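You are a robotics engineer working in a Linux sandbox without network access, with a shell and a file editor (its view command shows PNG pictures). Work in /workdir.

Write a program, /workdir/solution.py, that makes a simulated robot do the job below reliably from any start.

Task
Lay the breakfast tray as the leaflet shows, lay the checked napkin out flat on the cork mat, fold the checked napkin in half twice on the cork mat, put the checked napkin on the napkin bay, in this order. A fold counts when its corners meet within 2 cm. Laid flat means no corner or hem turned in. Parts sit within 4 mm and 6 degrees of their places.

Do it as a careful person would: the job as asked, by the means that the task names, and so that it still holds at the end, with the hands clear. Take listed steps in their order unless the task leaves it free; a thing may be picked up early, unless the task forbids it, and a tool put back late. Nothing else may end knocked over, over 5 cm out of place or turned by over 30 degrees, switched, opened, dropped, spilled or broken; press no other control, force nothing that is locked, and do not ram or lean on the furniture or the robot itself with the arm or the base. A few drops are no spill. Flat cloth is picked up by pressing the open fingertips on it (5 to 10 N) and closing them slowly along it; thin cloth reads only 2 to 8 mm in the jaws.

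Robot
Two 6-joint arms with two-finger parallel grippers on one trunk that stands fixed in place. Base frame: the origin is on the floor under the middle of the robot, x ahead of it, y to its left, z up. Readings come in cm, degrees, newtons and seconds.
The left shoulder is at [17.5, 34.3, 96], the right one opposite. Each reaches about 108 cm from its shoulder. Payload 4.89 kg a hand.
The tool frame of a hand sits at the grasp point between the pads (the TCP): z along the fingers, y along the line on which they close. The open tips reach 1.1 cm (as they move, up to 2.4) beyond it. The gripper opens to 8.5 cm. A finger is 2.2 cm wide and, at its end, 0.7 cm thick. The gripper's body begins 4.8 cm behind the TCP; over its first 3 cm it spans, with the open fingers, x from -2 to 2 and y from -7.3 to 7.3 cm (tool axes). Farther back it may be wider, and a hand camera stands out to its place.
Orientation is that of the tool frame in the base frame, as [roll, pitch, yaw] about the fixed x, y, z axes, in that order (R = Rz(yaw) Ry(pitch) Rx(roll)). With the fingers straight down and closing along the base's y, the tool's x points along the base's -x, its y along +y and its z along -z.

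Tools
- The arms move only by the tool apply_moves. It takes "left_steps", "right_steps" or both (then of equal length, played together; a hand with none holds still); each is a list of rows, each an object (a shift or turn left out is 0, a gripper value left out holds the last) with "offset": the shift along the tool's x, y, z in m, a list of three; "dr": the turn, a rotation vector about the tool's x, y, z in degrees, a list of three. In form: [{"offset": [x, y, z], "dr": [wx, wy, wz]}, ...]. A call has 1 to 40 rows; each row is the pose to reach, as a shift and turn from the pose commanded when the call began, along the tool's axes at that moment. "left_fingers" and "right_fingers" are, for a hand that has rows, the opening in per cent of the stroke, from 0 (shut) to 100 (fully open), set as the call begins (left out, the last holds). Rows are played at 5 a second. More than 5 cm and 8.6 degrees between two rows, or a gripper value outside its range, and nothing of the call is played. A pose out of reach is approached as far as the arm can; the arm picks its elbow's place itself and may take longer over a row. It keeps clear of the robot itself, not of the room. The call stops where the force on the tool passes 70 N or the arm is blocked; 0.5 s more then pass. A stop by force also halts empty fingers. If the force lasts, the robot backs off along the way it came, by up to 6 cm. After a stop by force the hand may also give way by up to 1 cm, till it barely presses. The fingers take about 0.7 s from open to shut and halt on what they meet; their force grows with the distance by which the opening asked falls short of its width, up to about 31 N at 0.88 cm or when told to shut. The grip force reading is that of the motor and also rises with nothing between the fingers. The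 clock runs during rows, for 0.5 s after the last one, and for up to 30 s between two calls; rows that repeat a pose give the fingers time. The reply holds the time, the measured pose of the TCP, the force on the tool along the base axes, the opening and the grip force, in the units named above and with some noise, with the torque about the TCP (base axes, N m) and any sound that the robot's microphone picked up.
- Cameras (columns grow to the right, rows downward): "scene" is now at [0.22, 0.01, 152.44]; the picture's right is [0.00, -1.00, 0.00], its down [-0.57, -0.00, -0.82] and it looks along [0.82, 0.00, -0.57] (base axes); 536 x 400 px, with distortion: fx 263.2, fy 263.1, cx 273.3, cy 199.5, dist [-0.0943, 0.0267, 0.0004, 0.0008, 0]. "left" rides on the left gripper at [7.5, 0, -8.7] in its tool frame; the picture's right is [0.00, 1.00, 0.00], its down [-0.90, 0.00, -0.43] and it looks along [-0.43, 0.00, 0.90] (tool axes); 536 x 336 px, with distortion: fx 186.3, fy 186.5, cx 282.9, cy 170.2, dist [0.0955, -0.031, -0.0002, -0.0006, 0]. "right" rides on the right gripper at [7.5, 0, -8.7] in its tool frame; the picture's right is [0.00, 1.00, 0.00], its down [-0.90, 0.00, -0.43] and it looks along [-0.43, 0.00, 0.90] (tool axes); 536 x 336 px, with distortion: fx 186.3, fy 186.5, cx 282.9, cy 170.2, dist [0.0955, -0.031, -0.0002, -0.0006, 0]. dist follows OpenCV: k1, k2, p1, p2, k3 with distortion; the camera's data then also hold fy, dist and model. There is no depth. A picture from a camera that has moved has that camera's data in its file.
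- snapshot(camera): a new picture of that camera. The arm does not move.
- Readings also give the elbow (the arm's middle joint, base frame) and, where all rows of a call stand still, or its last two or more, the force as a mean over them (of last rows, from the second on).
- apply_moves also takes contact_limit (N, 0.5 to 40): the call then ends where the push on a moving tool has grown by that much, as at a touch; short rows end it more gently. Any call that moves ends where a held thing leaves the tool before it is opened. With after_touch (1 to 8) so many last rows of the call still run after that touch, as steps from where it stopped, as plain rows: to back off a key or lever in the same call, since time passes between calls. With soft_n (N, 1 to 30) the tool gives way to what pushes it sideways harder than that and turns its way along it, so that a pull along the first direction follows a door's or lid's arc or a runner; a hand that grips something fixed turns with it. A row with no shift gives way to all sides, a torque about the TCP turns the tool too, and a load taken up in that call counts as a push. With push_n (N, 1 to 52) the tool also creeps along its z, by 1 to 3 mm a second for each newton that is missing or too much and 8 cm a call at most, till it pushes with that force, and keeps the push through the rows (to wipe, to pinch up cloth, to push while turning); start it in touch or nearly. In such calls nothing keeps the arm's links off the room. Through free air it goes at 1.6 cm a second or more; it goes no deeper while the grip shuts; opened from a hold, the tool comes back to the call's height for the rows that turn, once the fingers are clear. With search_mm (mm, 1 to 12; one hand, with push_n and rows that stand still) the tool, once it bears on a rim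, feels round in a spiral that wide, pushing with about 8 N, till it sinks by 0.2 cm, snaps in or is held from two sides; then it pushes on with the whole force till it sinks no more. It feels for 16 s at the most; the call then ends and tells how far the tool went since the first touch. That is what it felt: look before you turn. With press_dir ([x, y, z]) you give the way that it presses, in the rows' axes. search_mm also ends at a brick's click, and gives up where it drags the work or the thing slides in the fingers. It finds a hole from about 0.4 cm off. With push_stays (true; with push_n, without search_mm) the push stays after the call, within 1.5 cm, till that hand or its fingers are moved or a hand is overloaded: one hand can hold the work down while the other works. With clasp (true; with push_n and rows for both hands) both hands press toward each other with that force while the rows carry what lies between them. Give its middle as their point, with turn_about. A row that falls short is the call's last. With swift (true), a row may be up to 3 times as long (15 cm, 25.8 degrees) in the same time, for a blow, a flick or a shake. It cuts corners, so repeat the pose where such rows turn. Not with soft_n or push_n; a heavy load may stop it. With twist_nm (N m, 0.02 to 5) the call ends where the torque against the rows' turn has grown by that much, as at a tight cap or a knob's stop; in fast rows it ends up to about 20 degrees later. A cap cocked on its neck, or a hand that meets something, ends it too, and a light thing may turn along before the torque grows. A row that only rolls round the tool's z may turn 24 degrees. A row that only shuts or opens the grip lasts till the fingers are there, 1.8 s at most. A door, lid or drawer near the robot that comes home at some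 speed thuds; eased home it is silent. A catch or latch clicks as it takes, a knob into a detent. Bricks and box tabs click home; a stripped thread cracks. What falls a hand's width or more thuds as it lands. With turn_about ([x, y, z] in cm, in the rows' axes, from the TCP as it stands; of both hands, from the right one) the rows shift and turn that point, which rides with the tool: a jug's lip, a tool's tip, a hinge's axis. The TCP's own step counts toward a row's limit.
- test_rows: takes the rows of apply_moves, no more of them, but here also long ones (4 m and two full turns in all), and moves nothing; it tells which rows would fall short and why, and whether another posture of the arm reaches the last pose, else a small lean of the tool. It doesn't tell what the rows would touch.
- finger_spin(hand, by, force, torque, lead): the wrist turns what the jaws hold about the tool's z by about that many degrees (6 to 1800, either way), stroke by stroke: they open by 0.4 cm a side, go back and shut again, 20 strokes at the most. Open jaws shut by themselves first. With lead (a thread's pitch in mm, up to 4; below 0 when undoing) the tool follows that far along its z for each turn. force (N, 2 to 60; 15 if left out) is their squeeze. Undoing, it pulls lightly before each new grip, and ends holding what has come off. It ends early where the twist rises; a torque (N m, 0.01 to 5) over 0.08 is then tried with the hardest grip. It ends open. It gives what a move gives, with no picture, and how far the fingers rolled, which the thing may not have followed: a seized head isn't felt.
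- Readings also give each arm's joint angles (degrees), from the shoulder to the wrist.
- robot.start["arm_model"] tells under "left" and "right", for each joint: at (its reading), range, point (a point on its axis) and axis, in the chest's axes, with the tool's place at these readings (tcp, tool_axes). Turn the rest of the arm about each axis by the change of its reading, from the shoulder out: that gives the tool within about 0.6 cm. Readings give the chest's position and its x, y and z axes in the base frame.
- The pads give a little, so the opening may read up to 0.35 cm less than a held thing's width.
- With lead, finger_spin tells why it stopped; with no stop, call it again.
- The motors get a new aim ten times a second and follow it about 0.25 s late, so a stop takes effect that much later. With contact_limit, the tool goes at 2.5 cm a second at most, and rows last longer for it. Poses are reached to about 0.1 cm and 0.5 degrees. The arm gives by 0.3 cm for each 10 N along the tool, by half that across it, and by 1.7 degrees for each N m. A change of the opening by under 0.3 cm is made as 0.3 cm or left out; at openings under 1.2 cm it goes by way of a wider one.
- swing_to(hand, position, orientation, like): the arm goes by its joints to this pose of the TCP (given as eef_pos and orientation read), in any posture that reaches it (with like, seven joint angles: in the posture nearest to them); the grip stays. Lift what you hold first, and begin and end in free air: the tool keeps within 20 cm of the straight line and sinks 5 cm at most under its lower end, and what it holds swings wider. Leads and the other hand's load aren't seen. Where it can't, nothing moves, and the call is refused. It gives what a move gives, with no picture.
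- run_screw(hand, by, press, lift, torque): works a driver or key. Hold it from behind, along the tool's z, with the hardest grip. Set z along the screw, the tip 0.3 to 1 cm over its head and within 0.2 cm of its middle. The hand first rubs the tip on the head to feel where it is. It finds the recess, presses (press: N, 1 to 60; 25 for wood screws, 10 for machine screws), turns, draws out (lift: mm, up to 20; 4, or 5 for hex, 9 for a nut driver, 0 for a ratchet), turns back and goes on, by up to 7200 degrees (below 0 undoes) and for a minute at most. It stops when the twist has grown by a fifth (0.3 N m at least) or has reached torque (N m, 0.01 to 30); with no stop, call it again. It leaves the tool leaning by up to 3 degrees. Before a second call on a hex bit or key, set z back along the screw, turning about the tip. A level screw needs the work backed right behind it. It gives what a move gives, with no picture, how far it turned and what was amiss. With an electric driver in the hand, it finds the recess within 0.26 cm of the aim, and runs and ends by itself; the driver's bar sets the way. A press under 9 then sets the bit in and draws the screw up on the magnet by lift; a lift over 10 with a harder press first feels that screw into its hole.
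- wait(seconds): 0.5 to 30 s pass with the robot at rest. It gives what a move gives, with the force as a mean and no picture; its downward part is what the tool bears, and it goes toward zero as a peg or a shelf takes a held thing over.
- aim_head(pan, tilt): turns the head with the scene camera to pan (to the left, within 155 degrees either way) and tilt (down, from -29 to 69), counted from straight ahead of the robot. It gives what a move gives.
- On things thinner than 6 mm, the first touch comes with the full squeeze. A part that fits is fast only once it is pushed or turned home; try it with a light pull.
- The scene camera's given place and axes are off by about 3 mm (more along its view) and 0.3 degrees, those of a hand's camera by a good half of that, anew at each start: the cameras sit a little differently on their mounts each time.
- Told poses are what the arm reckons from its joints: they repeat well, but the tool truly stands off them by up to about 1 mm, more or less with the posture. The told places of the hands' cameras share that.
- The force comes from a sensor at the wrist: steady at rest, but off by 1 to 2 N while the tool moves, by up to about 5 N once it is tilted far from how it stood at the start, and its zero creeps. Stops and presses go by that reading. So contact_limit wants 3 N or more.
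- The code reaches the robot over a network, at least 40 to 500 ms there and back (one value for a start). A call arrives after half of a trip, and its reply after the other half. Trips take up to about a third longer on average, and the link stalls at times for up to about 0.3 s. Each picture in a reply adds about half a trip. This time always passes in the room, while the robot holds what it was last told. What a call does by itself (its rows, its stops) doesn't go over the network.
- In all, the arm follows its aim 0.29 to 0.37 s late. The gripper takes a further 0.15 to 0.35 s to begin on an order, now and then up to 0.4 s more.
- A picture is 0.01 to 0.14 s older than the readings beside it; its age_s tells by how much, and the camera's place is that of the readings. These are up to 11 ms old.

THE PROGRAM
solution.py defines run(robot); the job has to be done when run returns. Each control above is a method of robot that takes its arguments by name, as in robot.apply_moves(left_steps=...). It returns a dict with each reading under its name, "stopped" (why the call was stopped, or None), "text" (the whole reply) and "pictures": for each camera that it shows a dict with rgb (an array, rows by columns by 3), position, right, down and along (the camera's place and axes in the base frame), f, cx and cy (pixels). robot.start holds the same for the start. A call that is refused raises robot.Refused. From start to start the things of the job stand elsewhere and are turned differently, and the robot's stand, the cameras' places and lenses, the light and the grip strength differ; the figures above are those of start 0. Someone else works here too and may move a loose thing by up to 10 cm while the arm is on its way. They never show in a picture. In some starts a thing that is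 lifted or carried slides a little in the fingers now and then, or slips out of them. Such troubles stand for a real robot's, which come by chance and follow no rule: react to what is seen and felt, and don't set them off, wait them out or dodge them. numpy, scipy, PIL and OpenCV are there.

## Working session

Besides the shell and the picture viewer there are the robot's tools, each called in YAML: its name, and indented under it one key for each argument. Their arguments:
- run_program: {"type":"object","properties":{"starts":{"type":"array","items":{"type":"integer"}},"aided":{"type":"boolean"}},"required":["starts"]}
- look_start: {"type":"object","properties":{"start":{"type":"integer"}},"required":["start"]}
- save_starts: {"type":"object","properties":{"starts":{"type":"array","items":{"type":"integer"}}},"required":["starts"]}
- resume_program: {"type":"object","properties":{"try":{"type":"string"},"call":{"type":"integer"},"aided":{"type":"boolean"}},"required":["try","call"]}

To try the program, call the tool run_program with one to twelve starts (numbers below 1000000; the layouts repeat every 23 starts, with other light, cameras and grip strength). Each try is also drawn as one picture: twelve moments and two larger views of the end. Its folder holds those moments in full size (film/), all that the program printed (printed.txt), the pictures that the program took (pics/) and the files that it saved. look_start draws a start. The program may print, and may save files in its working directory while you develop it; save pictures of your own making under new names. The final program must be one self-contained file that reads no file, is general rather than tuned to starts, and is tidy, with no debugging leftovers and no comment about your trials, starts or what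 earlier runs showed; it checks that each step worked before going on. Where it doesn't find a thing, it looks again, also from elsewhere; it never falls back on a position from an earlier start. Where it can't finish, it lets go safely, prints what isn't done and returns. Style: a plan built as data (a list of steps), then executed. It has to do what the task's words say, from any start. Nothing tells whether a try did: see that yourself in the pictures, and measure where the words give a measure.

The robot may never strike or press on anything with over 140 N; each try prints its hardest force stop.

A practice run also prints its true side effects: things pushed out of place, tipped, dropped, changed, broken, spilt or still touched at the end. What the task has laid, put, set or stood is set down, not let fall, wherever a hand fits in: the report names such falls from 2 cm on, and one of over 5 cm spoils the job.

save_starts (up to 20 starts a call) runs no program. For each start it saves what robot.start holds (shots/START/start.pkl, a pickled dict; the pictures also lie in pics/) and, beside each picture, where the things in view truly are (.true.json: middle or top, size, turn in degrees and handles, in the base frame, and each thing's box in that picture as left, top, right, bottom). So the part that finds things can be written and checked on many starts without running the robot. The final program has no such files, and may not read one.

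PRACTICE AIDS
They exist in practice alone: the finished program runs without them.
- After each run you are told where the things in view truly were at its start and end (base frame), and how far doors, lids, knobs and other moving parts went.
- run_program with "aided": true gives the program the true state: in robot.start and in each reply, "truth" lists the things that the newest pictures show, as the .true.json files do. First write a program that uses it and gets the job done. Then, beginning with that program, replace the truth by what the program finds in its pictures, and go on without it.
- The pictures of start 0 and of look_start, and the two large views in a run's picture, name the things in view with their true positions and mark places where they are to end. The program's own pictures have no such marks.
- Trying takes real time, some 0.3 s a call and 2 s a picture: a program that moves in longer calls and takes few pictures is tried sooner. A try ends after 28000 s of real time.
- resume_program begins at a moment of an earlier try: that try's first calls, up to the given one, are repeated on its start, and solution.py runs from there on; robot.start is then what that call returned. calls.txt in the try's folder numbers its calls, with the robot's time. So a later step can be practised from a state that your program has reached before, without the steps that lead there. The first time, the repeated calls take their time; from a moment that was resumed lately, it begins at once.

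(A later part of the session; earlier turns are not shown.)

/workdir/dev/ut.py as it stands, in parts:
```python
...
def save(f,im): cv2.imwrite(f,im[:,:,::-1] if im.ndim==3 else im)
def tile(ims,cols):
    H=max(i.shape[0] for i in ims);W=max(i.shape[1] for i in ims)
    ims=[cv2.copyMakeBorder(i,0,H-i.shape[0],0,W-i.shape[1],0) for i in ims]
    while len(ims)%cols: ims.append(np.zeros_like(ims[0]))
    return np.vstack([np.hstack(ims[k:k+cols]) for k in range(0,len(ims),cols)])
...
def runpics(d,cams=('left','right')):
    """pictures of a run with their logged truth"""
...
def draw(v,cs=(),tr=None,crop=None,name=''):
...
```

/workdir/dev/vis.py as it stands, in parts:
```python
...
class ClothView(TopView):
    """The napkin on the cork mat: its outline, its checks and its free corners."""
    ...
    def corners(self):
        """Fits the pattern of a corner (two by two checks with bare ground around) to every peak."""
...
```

```bash
cd /workdir/dev; F='s/ F\[[^]]*\]//g; s/np\.float64\(([^)]*)\)/\1/g; s/, /,/g'; echo s0; sed -n '/c29\] survey/,/c69\] survey/p' ../runs/032_start0/log.txt | sed -E "$F" | cut -c1-230; for s in 3 6 11; do echo s$s; sed -n '1,/c4[0-9]\] survey/p' ../runs/032_start$s/log.txt | sed -E "$F" | grep -E "aim|drawn |shoulder|pinched" | cut -c1-200; done; echo; grep -h "pinched" ../runs/032_start*/log.txt | grep -oE "g0\.[0-9]+" | sort | uniq -c | tr '\n' ' '
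```

```text
s0
[57.8 c29] survey 750:  [[69.6,-16.7,74.1],[81.6,11.8,74.1],[87.4,-0.3,74.1],[96.0,-26.7,75.3]] 0.75
[67.5 c32] aim left [81.38,11.77] 0.94 [([81.47,11.59],0.98)]
[67.5 c33] aim right [69.55,-16.74] 0.92 [([69.77,-16.73],1.0)]
[73.4 c36] pushed: l [81.6,9.2,76.4,-157.3,0.5,0.0] g3.49/0.6 | r [71.6,-14.9,76.3,112.3,0.6,0.3] g3.49/1.3 [[70.0,-15.3,74.1],[81.2,10.7,74.1],[87.4,-0.3,74.1],[96.0,-26.7,75.3]] 0.73
[77.1 c38]    stop: stopped in row 1 (right hand): the held thing left the tool; the commanded pose is now the measured one
[77.1 c38] pinched: l [81.5,9.0,77.6,-157.3,0.0,-0.1] g0.15/30.7 | r [71.5,-14.8,77.6,112.3,0.1,0.3] g0.0/25.1 [[71.3,-14.9,75.1],[81.7,9.2,75.2],[87.3,-0.2,74.1],[95.3,-26.5,75.2]] 0.74
[77.1 c38] TROUBLE the fingers did not catch the cloth
[80.9 c40] let go: l [81.5,9.1,84.5,-157.3,0.0,-0.1] g2.96/0.0 | r [71.5,-14.8,84.6,112.3,0.1,0.3] g2.99/0.0 [[70.0,-15.7,75.2],[81.3,10.5,74.1],[87.3,-0.2,74.1],[95.3,-26.5,75.2]] 0.75
[90.0 c43] survey 754:  [[70.0,-15.7,75.2],[81.3,10.5,74.1],[87.3,-0.2,74.1],[95.3,-26.5,75.2]] 0.75
[95.4 c47] aim right [96.72,-28.12] 0.79 []
[99.3 c49] pushed: r [96.4,-26.8,76.5,24.6,3.4,2.2] g3.4/0.7 [[70.0,-15.7,75.2],[81.3,10.5,74.1],[87.3,-0.2,74.1],[95.3,-26.5,75.3]] 0.75
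[100.8 c50]    stop: stopped in row 2 (right hand): the force on the tool passed its limit at 70 N (the readings are from after the
[101.8 c51] pinched: r [96.3,-26.6,78.0,24.5,2.9,2.0] g0.15/30.6 [[70.2,-16.8,75.2],[81.9,9.8,74.1],[87.8,-1.1,74.1],[96.1,-26.7,76.2]] 0.76
[110.5 c53] drawn out: r [95.0,-22.0,79.0,44.9,2.3,0.1] g0.15/30.7 [[68.7,-15.8,74.2],[60.7,-3.5,72.8],[73.3,-8.8,74.1],[94.9,-22.3,77.3]] 0.62
[113.5 c55] drawn 610.12 37.12 [('P',[63.8,-1.5],0.94,37),('W',[62.2,-12.4],0.85,34),('R',[62.4,-6.2],0.79,36),('P',[66.8,-24.0],0.64,28)]
[113.5 c55] shoulder [78.2,1.3] [-0.42,-0.91]
[119.1 c58] pushed: l [77.8,0.1,76.5,-25.0,0.1,-0.5] g3.49/0.6 [[68.7,-15.8,74.2],[60.7,-3.4,72.9],[73.3,-8.8,74.1],[94.9,-22.2,77.3]] 0.62
[122.5 c60] pinched: l [77.7,0.1,77.6,-25.0,0.1,0.0] g0.2/31.0 [[69.4,-14.5,74.2],[61.2,-1.9,73.6],[73.5,-7.7,74.1],[94.9,-22.2,77.3]] 0.61
[128.2 c62]    stop: stopped in row 3 (left hand): the force on the tool changed by as much as was asked; the commanded pose now li
[128.2 c62] taut: l [56.0,6.0,108.7,-50.1,-0.3,0.0] g0.2/31.0 | r [56.0,-24.1,108.6,50.1,-0.0,0.3] g0.15/30.6 [[53.7,-14.6,82.4],[52.2,12.3,92.6],[56.6,4.1,97.9],[55.8,-24.3,107.0]] 0.16
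[133.1 c63] laid 29.4: l [95.8,4.2,77.7,-49.8,10.5,-12.3] g0.2/30.7 | r [95.4,-25.0,77.2,50.0,0.1,-0.2] g0.15/31.1 [[70.3,-15.5,74.9],[81.7,12.4,74.1],[88.8,2.4,74.1],[95.2,-25.3,75.5]] 0.73
[137.0 c65] let go: l [94.5,5.7,84.3,-49.8,10.5,-12.3] g2.99/0.1 | r [95.4,-25.0,84.2,50.0,2.0,0.2] g2.96/0.1 [[70.3,-15.5,74.9],[81.7,12.4,74.1],[88.9,2.4,74.1],[96.2,-24.6,75.5]] 0.76
[144.0 c69] survey 760:  [[70.3,-15.5,74.9],[81.7,12.4,74.1],[88.9,2.4,74.1],[96.2,-24.6,75.5]] 0.76
s3
[7.4 c7] aim right [86.69,-31.89] 0.92 [([86.65,-31.83],0.93)]
[14.9 c11] pinched: r [86.5,-30.5,77.7,3.7,-0.3,-0.0] g0.19/25.5 [[84.5,-18.4,74.1],[86.8,-30.5,76.0],[89.3,-22.5,81.0],[93.2,-10.5,74.1]] 0.2
[23.1 c13] drawn out: r [95.0,-32.0,79.0,44.7,-0.1,-0.3] g0.19/26.1 [[65.9,-29.7,74.1],[95.2,-31.8,77.3],[73.1,-14.9,75.8],[84.6,-8.8,74.3]] 0.48
[26.0 c15] drawn 489.33 29.59 [('W',[66.1,-29.9],0.9,29),('P',[85.0,-9.2],0.87,25),('W',[96.2,-36.1],0.4,4),('P',[98.8,-32.3],0.31,4)]
[39.1 c22] aim right [66.06,-29.9] 0.9 [([65.84,-29.46],0.98)]
[46.6 c26] pinched: r [66.9,-28.7,77.7,-57.8,0.0,0.1] g0.15/25.5 [[67.0,-28.9,75.2],[94.6,-32.9,74.7],[72.9,-15.3,75.8],[83.9,-8.7,74.2]] 0.49
[56.1 c28] drawn out: r [94.9,-32.1,78.9,44.8,-0.3,-0.1] g0.15/25.9 [[95.2,-31.8,76.4],[67.9,-22.4,74.5],[58.3,-27.8,69.5],[69.9,-20.5,76.7]] 0.37
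[59.0 c30] drawn 350.54 36.12 [('R',[62.3,-34.1],0.71,33),('P',[59.6,-26.0],0.65,36),('P',[96.6,-31.6],0.56,2),('R',[62.8,-25.2],0.53,33)]
[59.0 c30] shoulder [71.7,-19.0] [-0.25,-0.97]
[68.4 c35] pinched: l [71.4,-20.3,77.7,-14.9,-0.2,-0.3] g0.42/25.5 [[95.2,-31.8,76.4],[68.2,-22.0,74.2],[59.7,-28.0,70.6],[70.4,-20.1,76.7]] 0.35
s6
[8.9 c7] aim right [90.63,1.47] 0.86 [([91.06,0.77],0.62)]
[16.1 c11] pinched: r [90.5,-0.2,77.6,-26.3,18.2,-8.9] g0.16/39.2 [[80.7,-7.5,74.1],[88.3,-18.6,74.3],[85.0,-13.4,78.7],[83.4,2.9,74.1]] 0.2
[24.7 c13] drawn out: r [100.0,-27.0,79.0,44.9,11.6,2.0] g0.19/38.8 [[72.8,-14.0,74.2],[69.4,-15.0,74.3],[86.0,-22.3,74.5],[91.8,-23.3,75.5]] 0.38
[27.5 c15] drawn 394.55 33.07 [('P',[69.1,-15.0],0.96,33),('P',[78.2,-9.5],0.8,28),('P',[101.4,-27.3],0.44,2),('P',[101.1,-32.0],0.37,5)]
[39.2 c22] aim right [69.06,-15.05] 0.96 [([69.54,-15.17],0.98)]
[46.3 c26] pinched: r [70.8,-15.4,77.6,78.2,-0.3,-0.0] g0.16/38.8 [[71.6,-14.0,74.9],[70.8,-15.3,75.5],[85.0,-22.4,74.4],[90.9,-23.0,75.2]] 0.39
[53.9 c28] drawn out: r [100.0,-27.0,79.1,45.1,11.6,2.1] g0.16/38.8 [[90.4,-6.5,74.1],[100.6,-26.8,77.0],[73.4,-20.3,74.1],[66.0,-12.4,69.2]] 0.74
[56.7 c30] drawn 752.85 38.2 [('R',[67.2,-24.9],0.85,33),('P',[70.6,-31.1],0.81,29),('P',[68.9,-8.8],0.74,36),('W',[92.3,-3.5],0.62,25)]
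[56.7 c30] shoulder [88.8,-4.0] [-0.01,-1.0]
[66.0 c35] pinched: l [89.6,-5.4,77.6,-0.7,12.2,-0.5] g0.19/39.5 [[90.8,-5.4,74.0],[100.6,-26.7,77.0],[73.7,-20.1,74.1],[65.5,-11.8,69.8]] 0.73
s11
[8.0 c7] aim right [88.19,1.37] 0.82 [([88.96,0.72],0.66)]
[15.0 c11] pinched: r [88.9,-0.6,77.7,-10.7,8.0,-1.3] g0.21/25.1 [[84.1,-10.8,74.1],[93.7,-17.2,74.3],[87.4,-10.9,79.2],[81.8,-0.6,74.1]] 0.2
[23.1 c13] drawn out: r [95.1,-26.9,79.0,45.2,0.1,0.1] g0.21/24.9 [[67.8,-16.8,74.2],[66.1,-12.6,74.1],[79.4,-27.9,74.2],[85.5,-25.1,74.2]] 0.45
[26.0 c15] drawn 435.06 32.02 [('P',[66.4,-12.6],0.97,32),('P',[78.6,-5.0],0.75,27),('W',[67.9,-16.7],0.75,29),('P',[97.6,-26.6],0.69,3)]
[37.7 c22] aim right [66.4,-12.61] 0.97 [([66.29,-12.63],0.97)]
[44.4 c26] pinched: r [67.6,-12.8,77.6,77.6,-0.0,0.4] g0.21/25.0 [[66.7,-16.6,75.0],[67.5,-12.9,75.4],[78.6,-27.7,74.2],[84.3,-24.7,74.2]] 0.45
[52.0 c28] drawn out: r [94.9,-27.0,79.0,45.1,0.1,-0.1] g0.21/24.6 [[69.4,-20.3,74.1],[94.9,-27.0,76.8],[70.2,-14.7,74.1],[60.0,-13.0,68.5]] 0.5
[55.8 c30] drawn 485.64 37.34 [('P',[63.9,-8.9],0.81,36),('W',[64.2,-27.8],0.61,31),('R',[62.5,-26.6],0.51,32),('P',[61.3,-22.5],0.44,34)]
[55.8 c30] shoulder [71.5,-6.4] [-0.31,-0.95]
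[65.1 c35] pinched: l [71.1,-7.7,77.6,-18.5,0.0,-0.2] g0.21/24.5 [[69.4,-18.8,74.2],[94.9,-27.0,76.8],[70.2,-14.7,74.1],[60.1,-10.3,69.4]] 0.5

      2 g0.0       1 g0.08       8 g0.15      10 g0.16      17 g0.17       8 g0.19      22 g0.2      10 g0.21       3 g0.23       3 g0.25       2 g0.28       1 g0.29       1 g0.3       2 g0.31       4 g0.36       1 g0.39       1 g0.42       1 g0.59       1 g0.64       1 g0.87       1 g0.91 
```

```bash
cd /workdir/dev; cat > t8.py <<'E'
"""t8.py out cols run:lo:hi ... : top views of hand pictures taken from high up"""
from ut import *
ims=[]
for d in sys.argv[3:]:
    d,lo,hi=d.split(':')
    for p in runpics('/workdir/runs/'+d):
        if int(lo)<=p.t['n']<=int(hi) and p.pos[2]>float(os.environ.get('Z',102)):
            v=ClothView(p,p.M[:2],half=27.0,res=0.17)
            n=p.T.get('checked napkin')
            ims.append(draw(v,v.corners(),n and n['own_corners'],name=f"s{p.start} c{p.t['n']} {p.t['cam'][0]} {v.area:.0f}"))
save(sys.argv[1],tile(ims,int(sys.argv[2])))
E
Z=96 python3 t8.py /tmp/a.png 6 032_start10:0:7 032_start3:0:128 032_start6:0:46 032_start11:0:70
```

```text
(no output)
```

View /tmp/a.png

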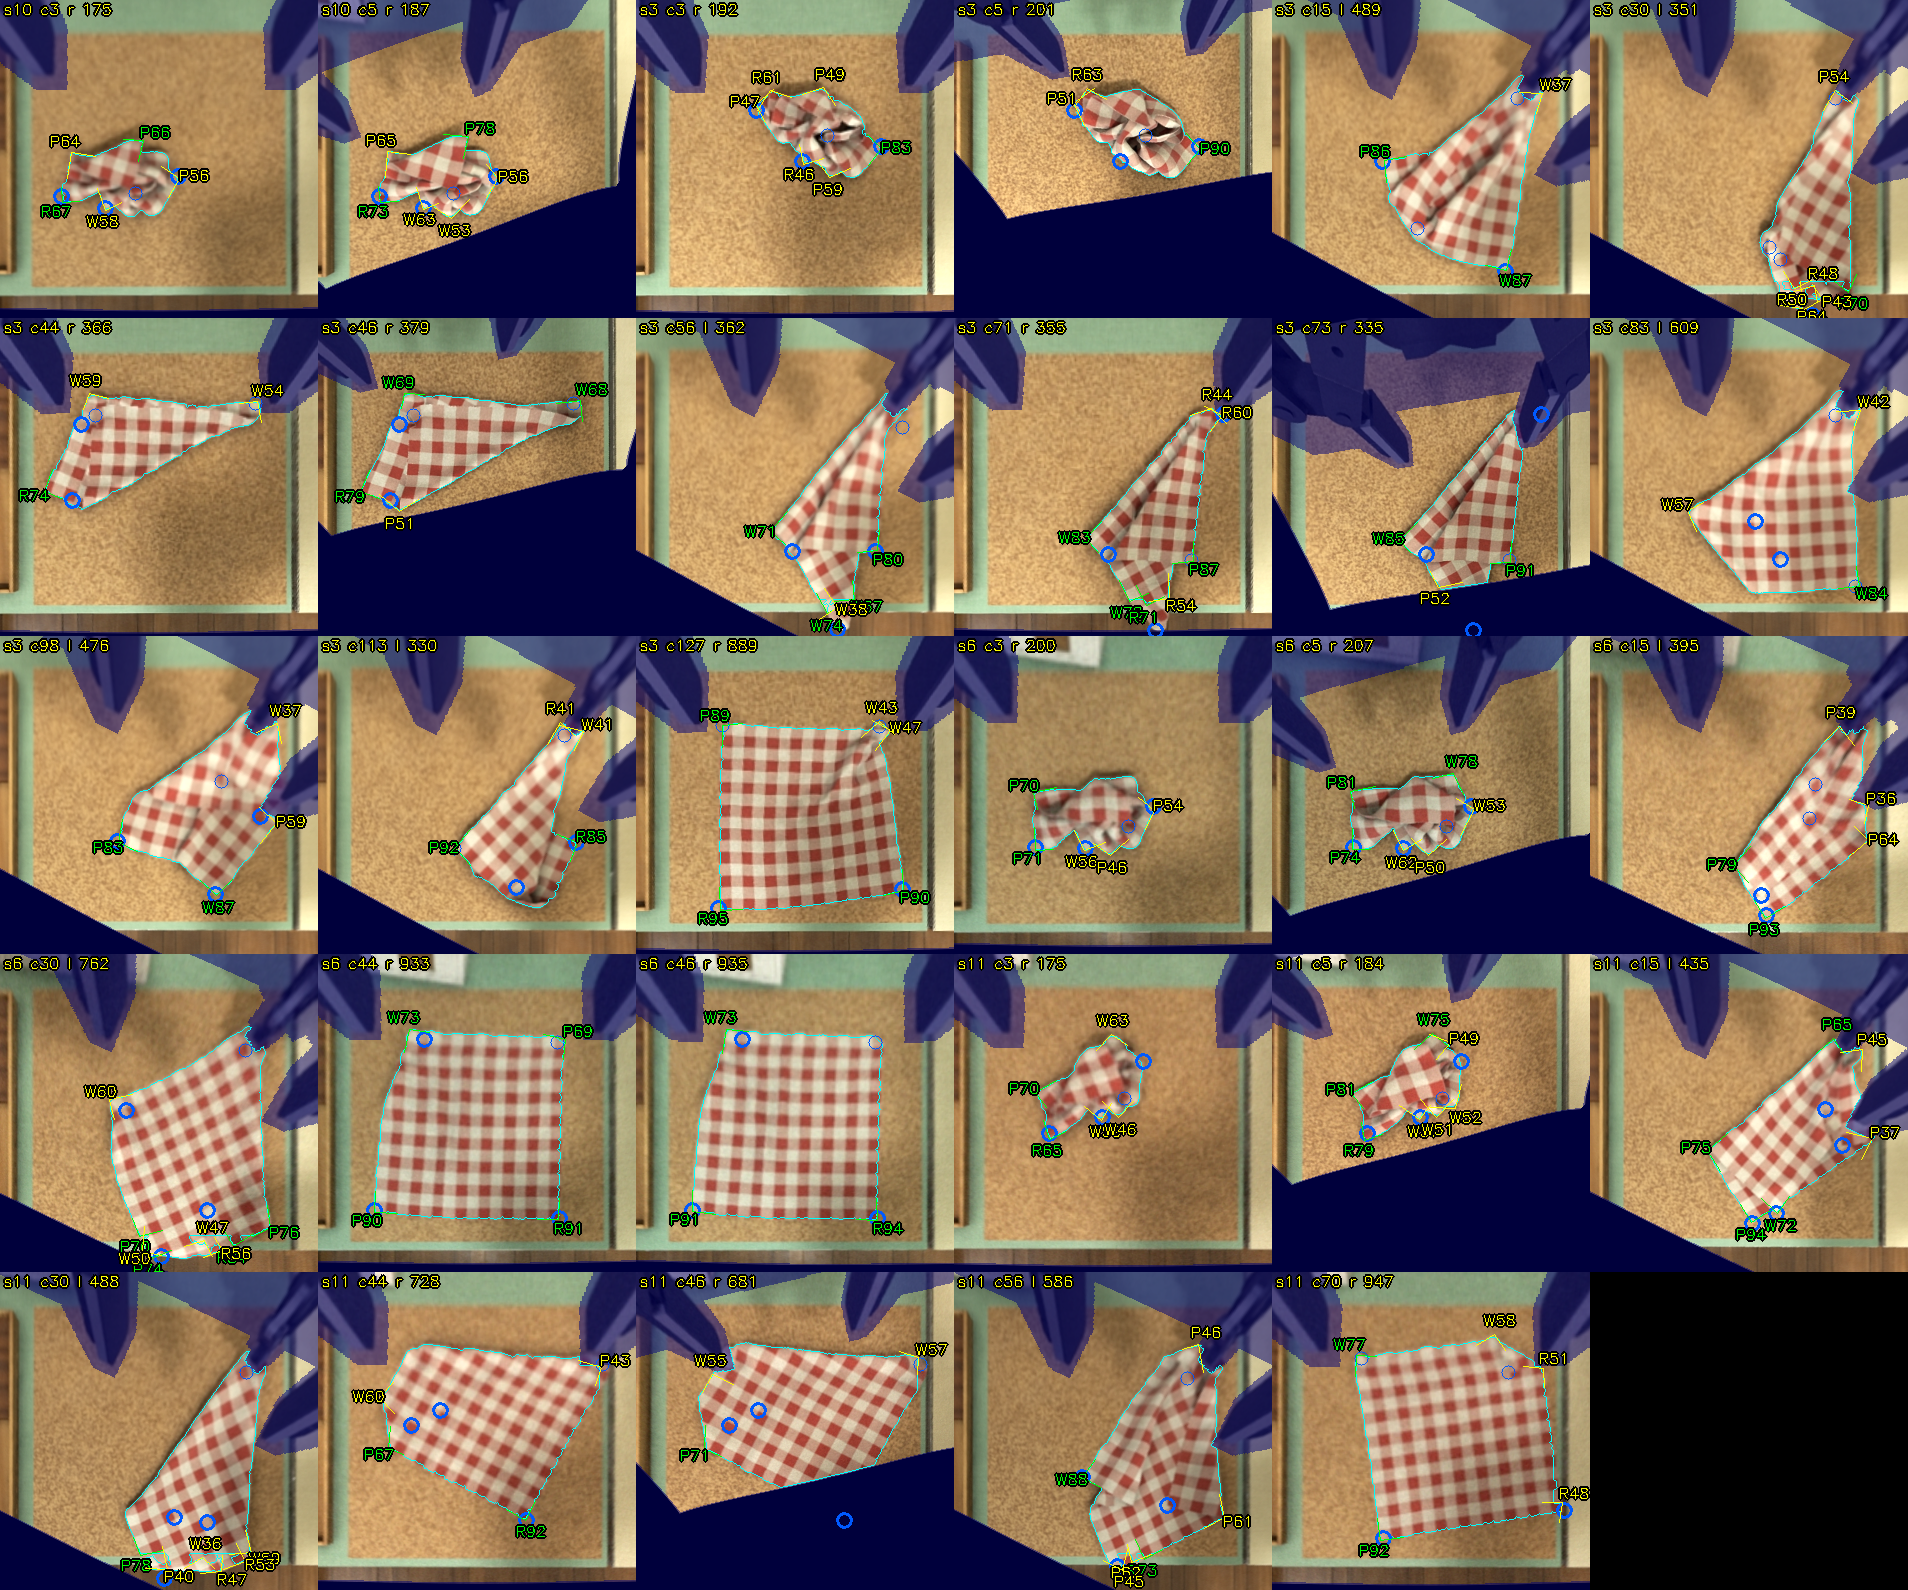

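```bash
cd /workdir; ls; ls dev; wc -l dev/*.py
```

```text
__pycache__
dev
pics
runs
shots
solution.py
start0
tmp
base.py
cloth.py
cloth_old.py
e1.py
e10.py
e11.py
e12.py
e13.py
e14.py
e15.py
e16.py
e17.py
e18.py
e19.py
e2.py
e20.py
e21.py
e22.py
e23.py
e24.py
e3.py
e4.py
e5.py
e6.py
e7.py
e8.py
e9.py
ex.py
fold.py
fold_old.py
kin.py
lg.sh
mk.sh
see.py
setup.py
sheet.py
sm.sh
t1.py
t2.py
t3.py
t4.py
t5.py
t6.py
t7.py
t8.py
t9.py
table.py
tray.py
ut.py
viewrun.py
vis.py
zoom.py
   280 dev/base.py
   295 dev/cloth.py
   232 dev/cloth_old.py
    23 dev/e1.py
    34 dev/e10.py
    38 dev/e11.py
    30 dev/e12.py
    25 dev/e13.py
    12 dev/e14.py
    15 dev/e15.py
    14 dev/e16.py
    32 dev/e17.py
    43 dev/e18.py
    30 dev/e19.py
    25 dev/e2.py
    50 dev/e20.py
    49 dev/e21.py
    52 dev/e22.py
    14 dev/e23.py
    15 dev/e24.py
    27 dev/e3.py
    24 dev/e4.py
     8 dev/e5.py
    32 dev/e6.py
    52 dev/e7.py
    36 dev/e8.py
    41 dev/e9.py
    40 dev/ex.py
   100 dev/fold.py
   117 dev/fold_old.py
    19 dev/kin.py
   143 dev/see.py
    14 dev/setup.py
    18 dev/sheet.py
    14 dev/t1.py
     9 dev/t2.py
    20 dev/t3.py
    25 dev/t4.py
    19 dev/t5.py
     5 dev/t6.py
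    27 dev/t7.py
    11 dev/t8.py
    11 dev/t9.py
    18 dev/table.py
   190 dev/tray.py
    57 dev/ut.py
    10 dev/viewrun.py
   194 dev/vis.py
    15 dev/zoom.py
  2604 total
```

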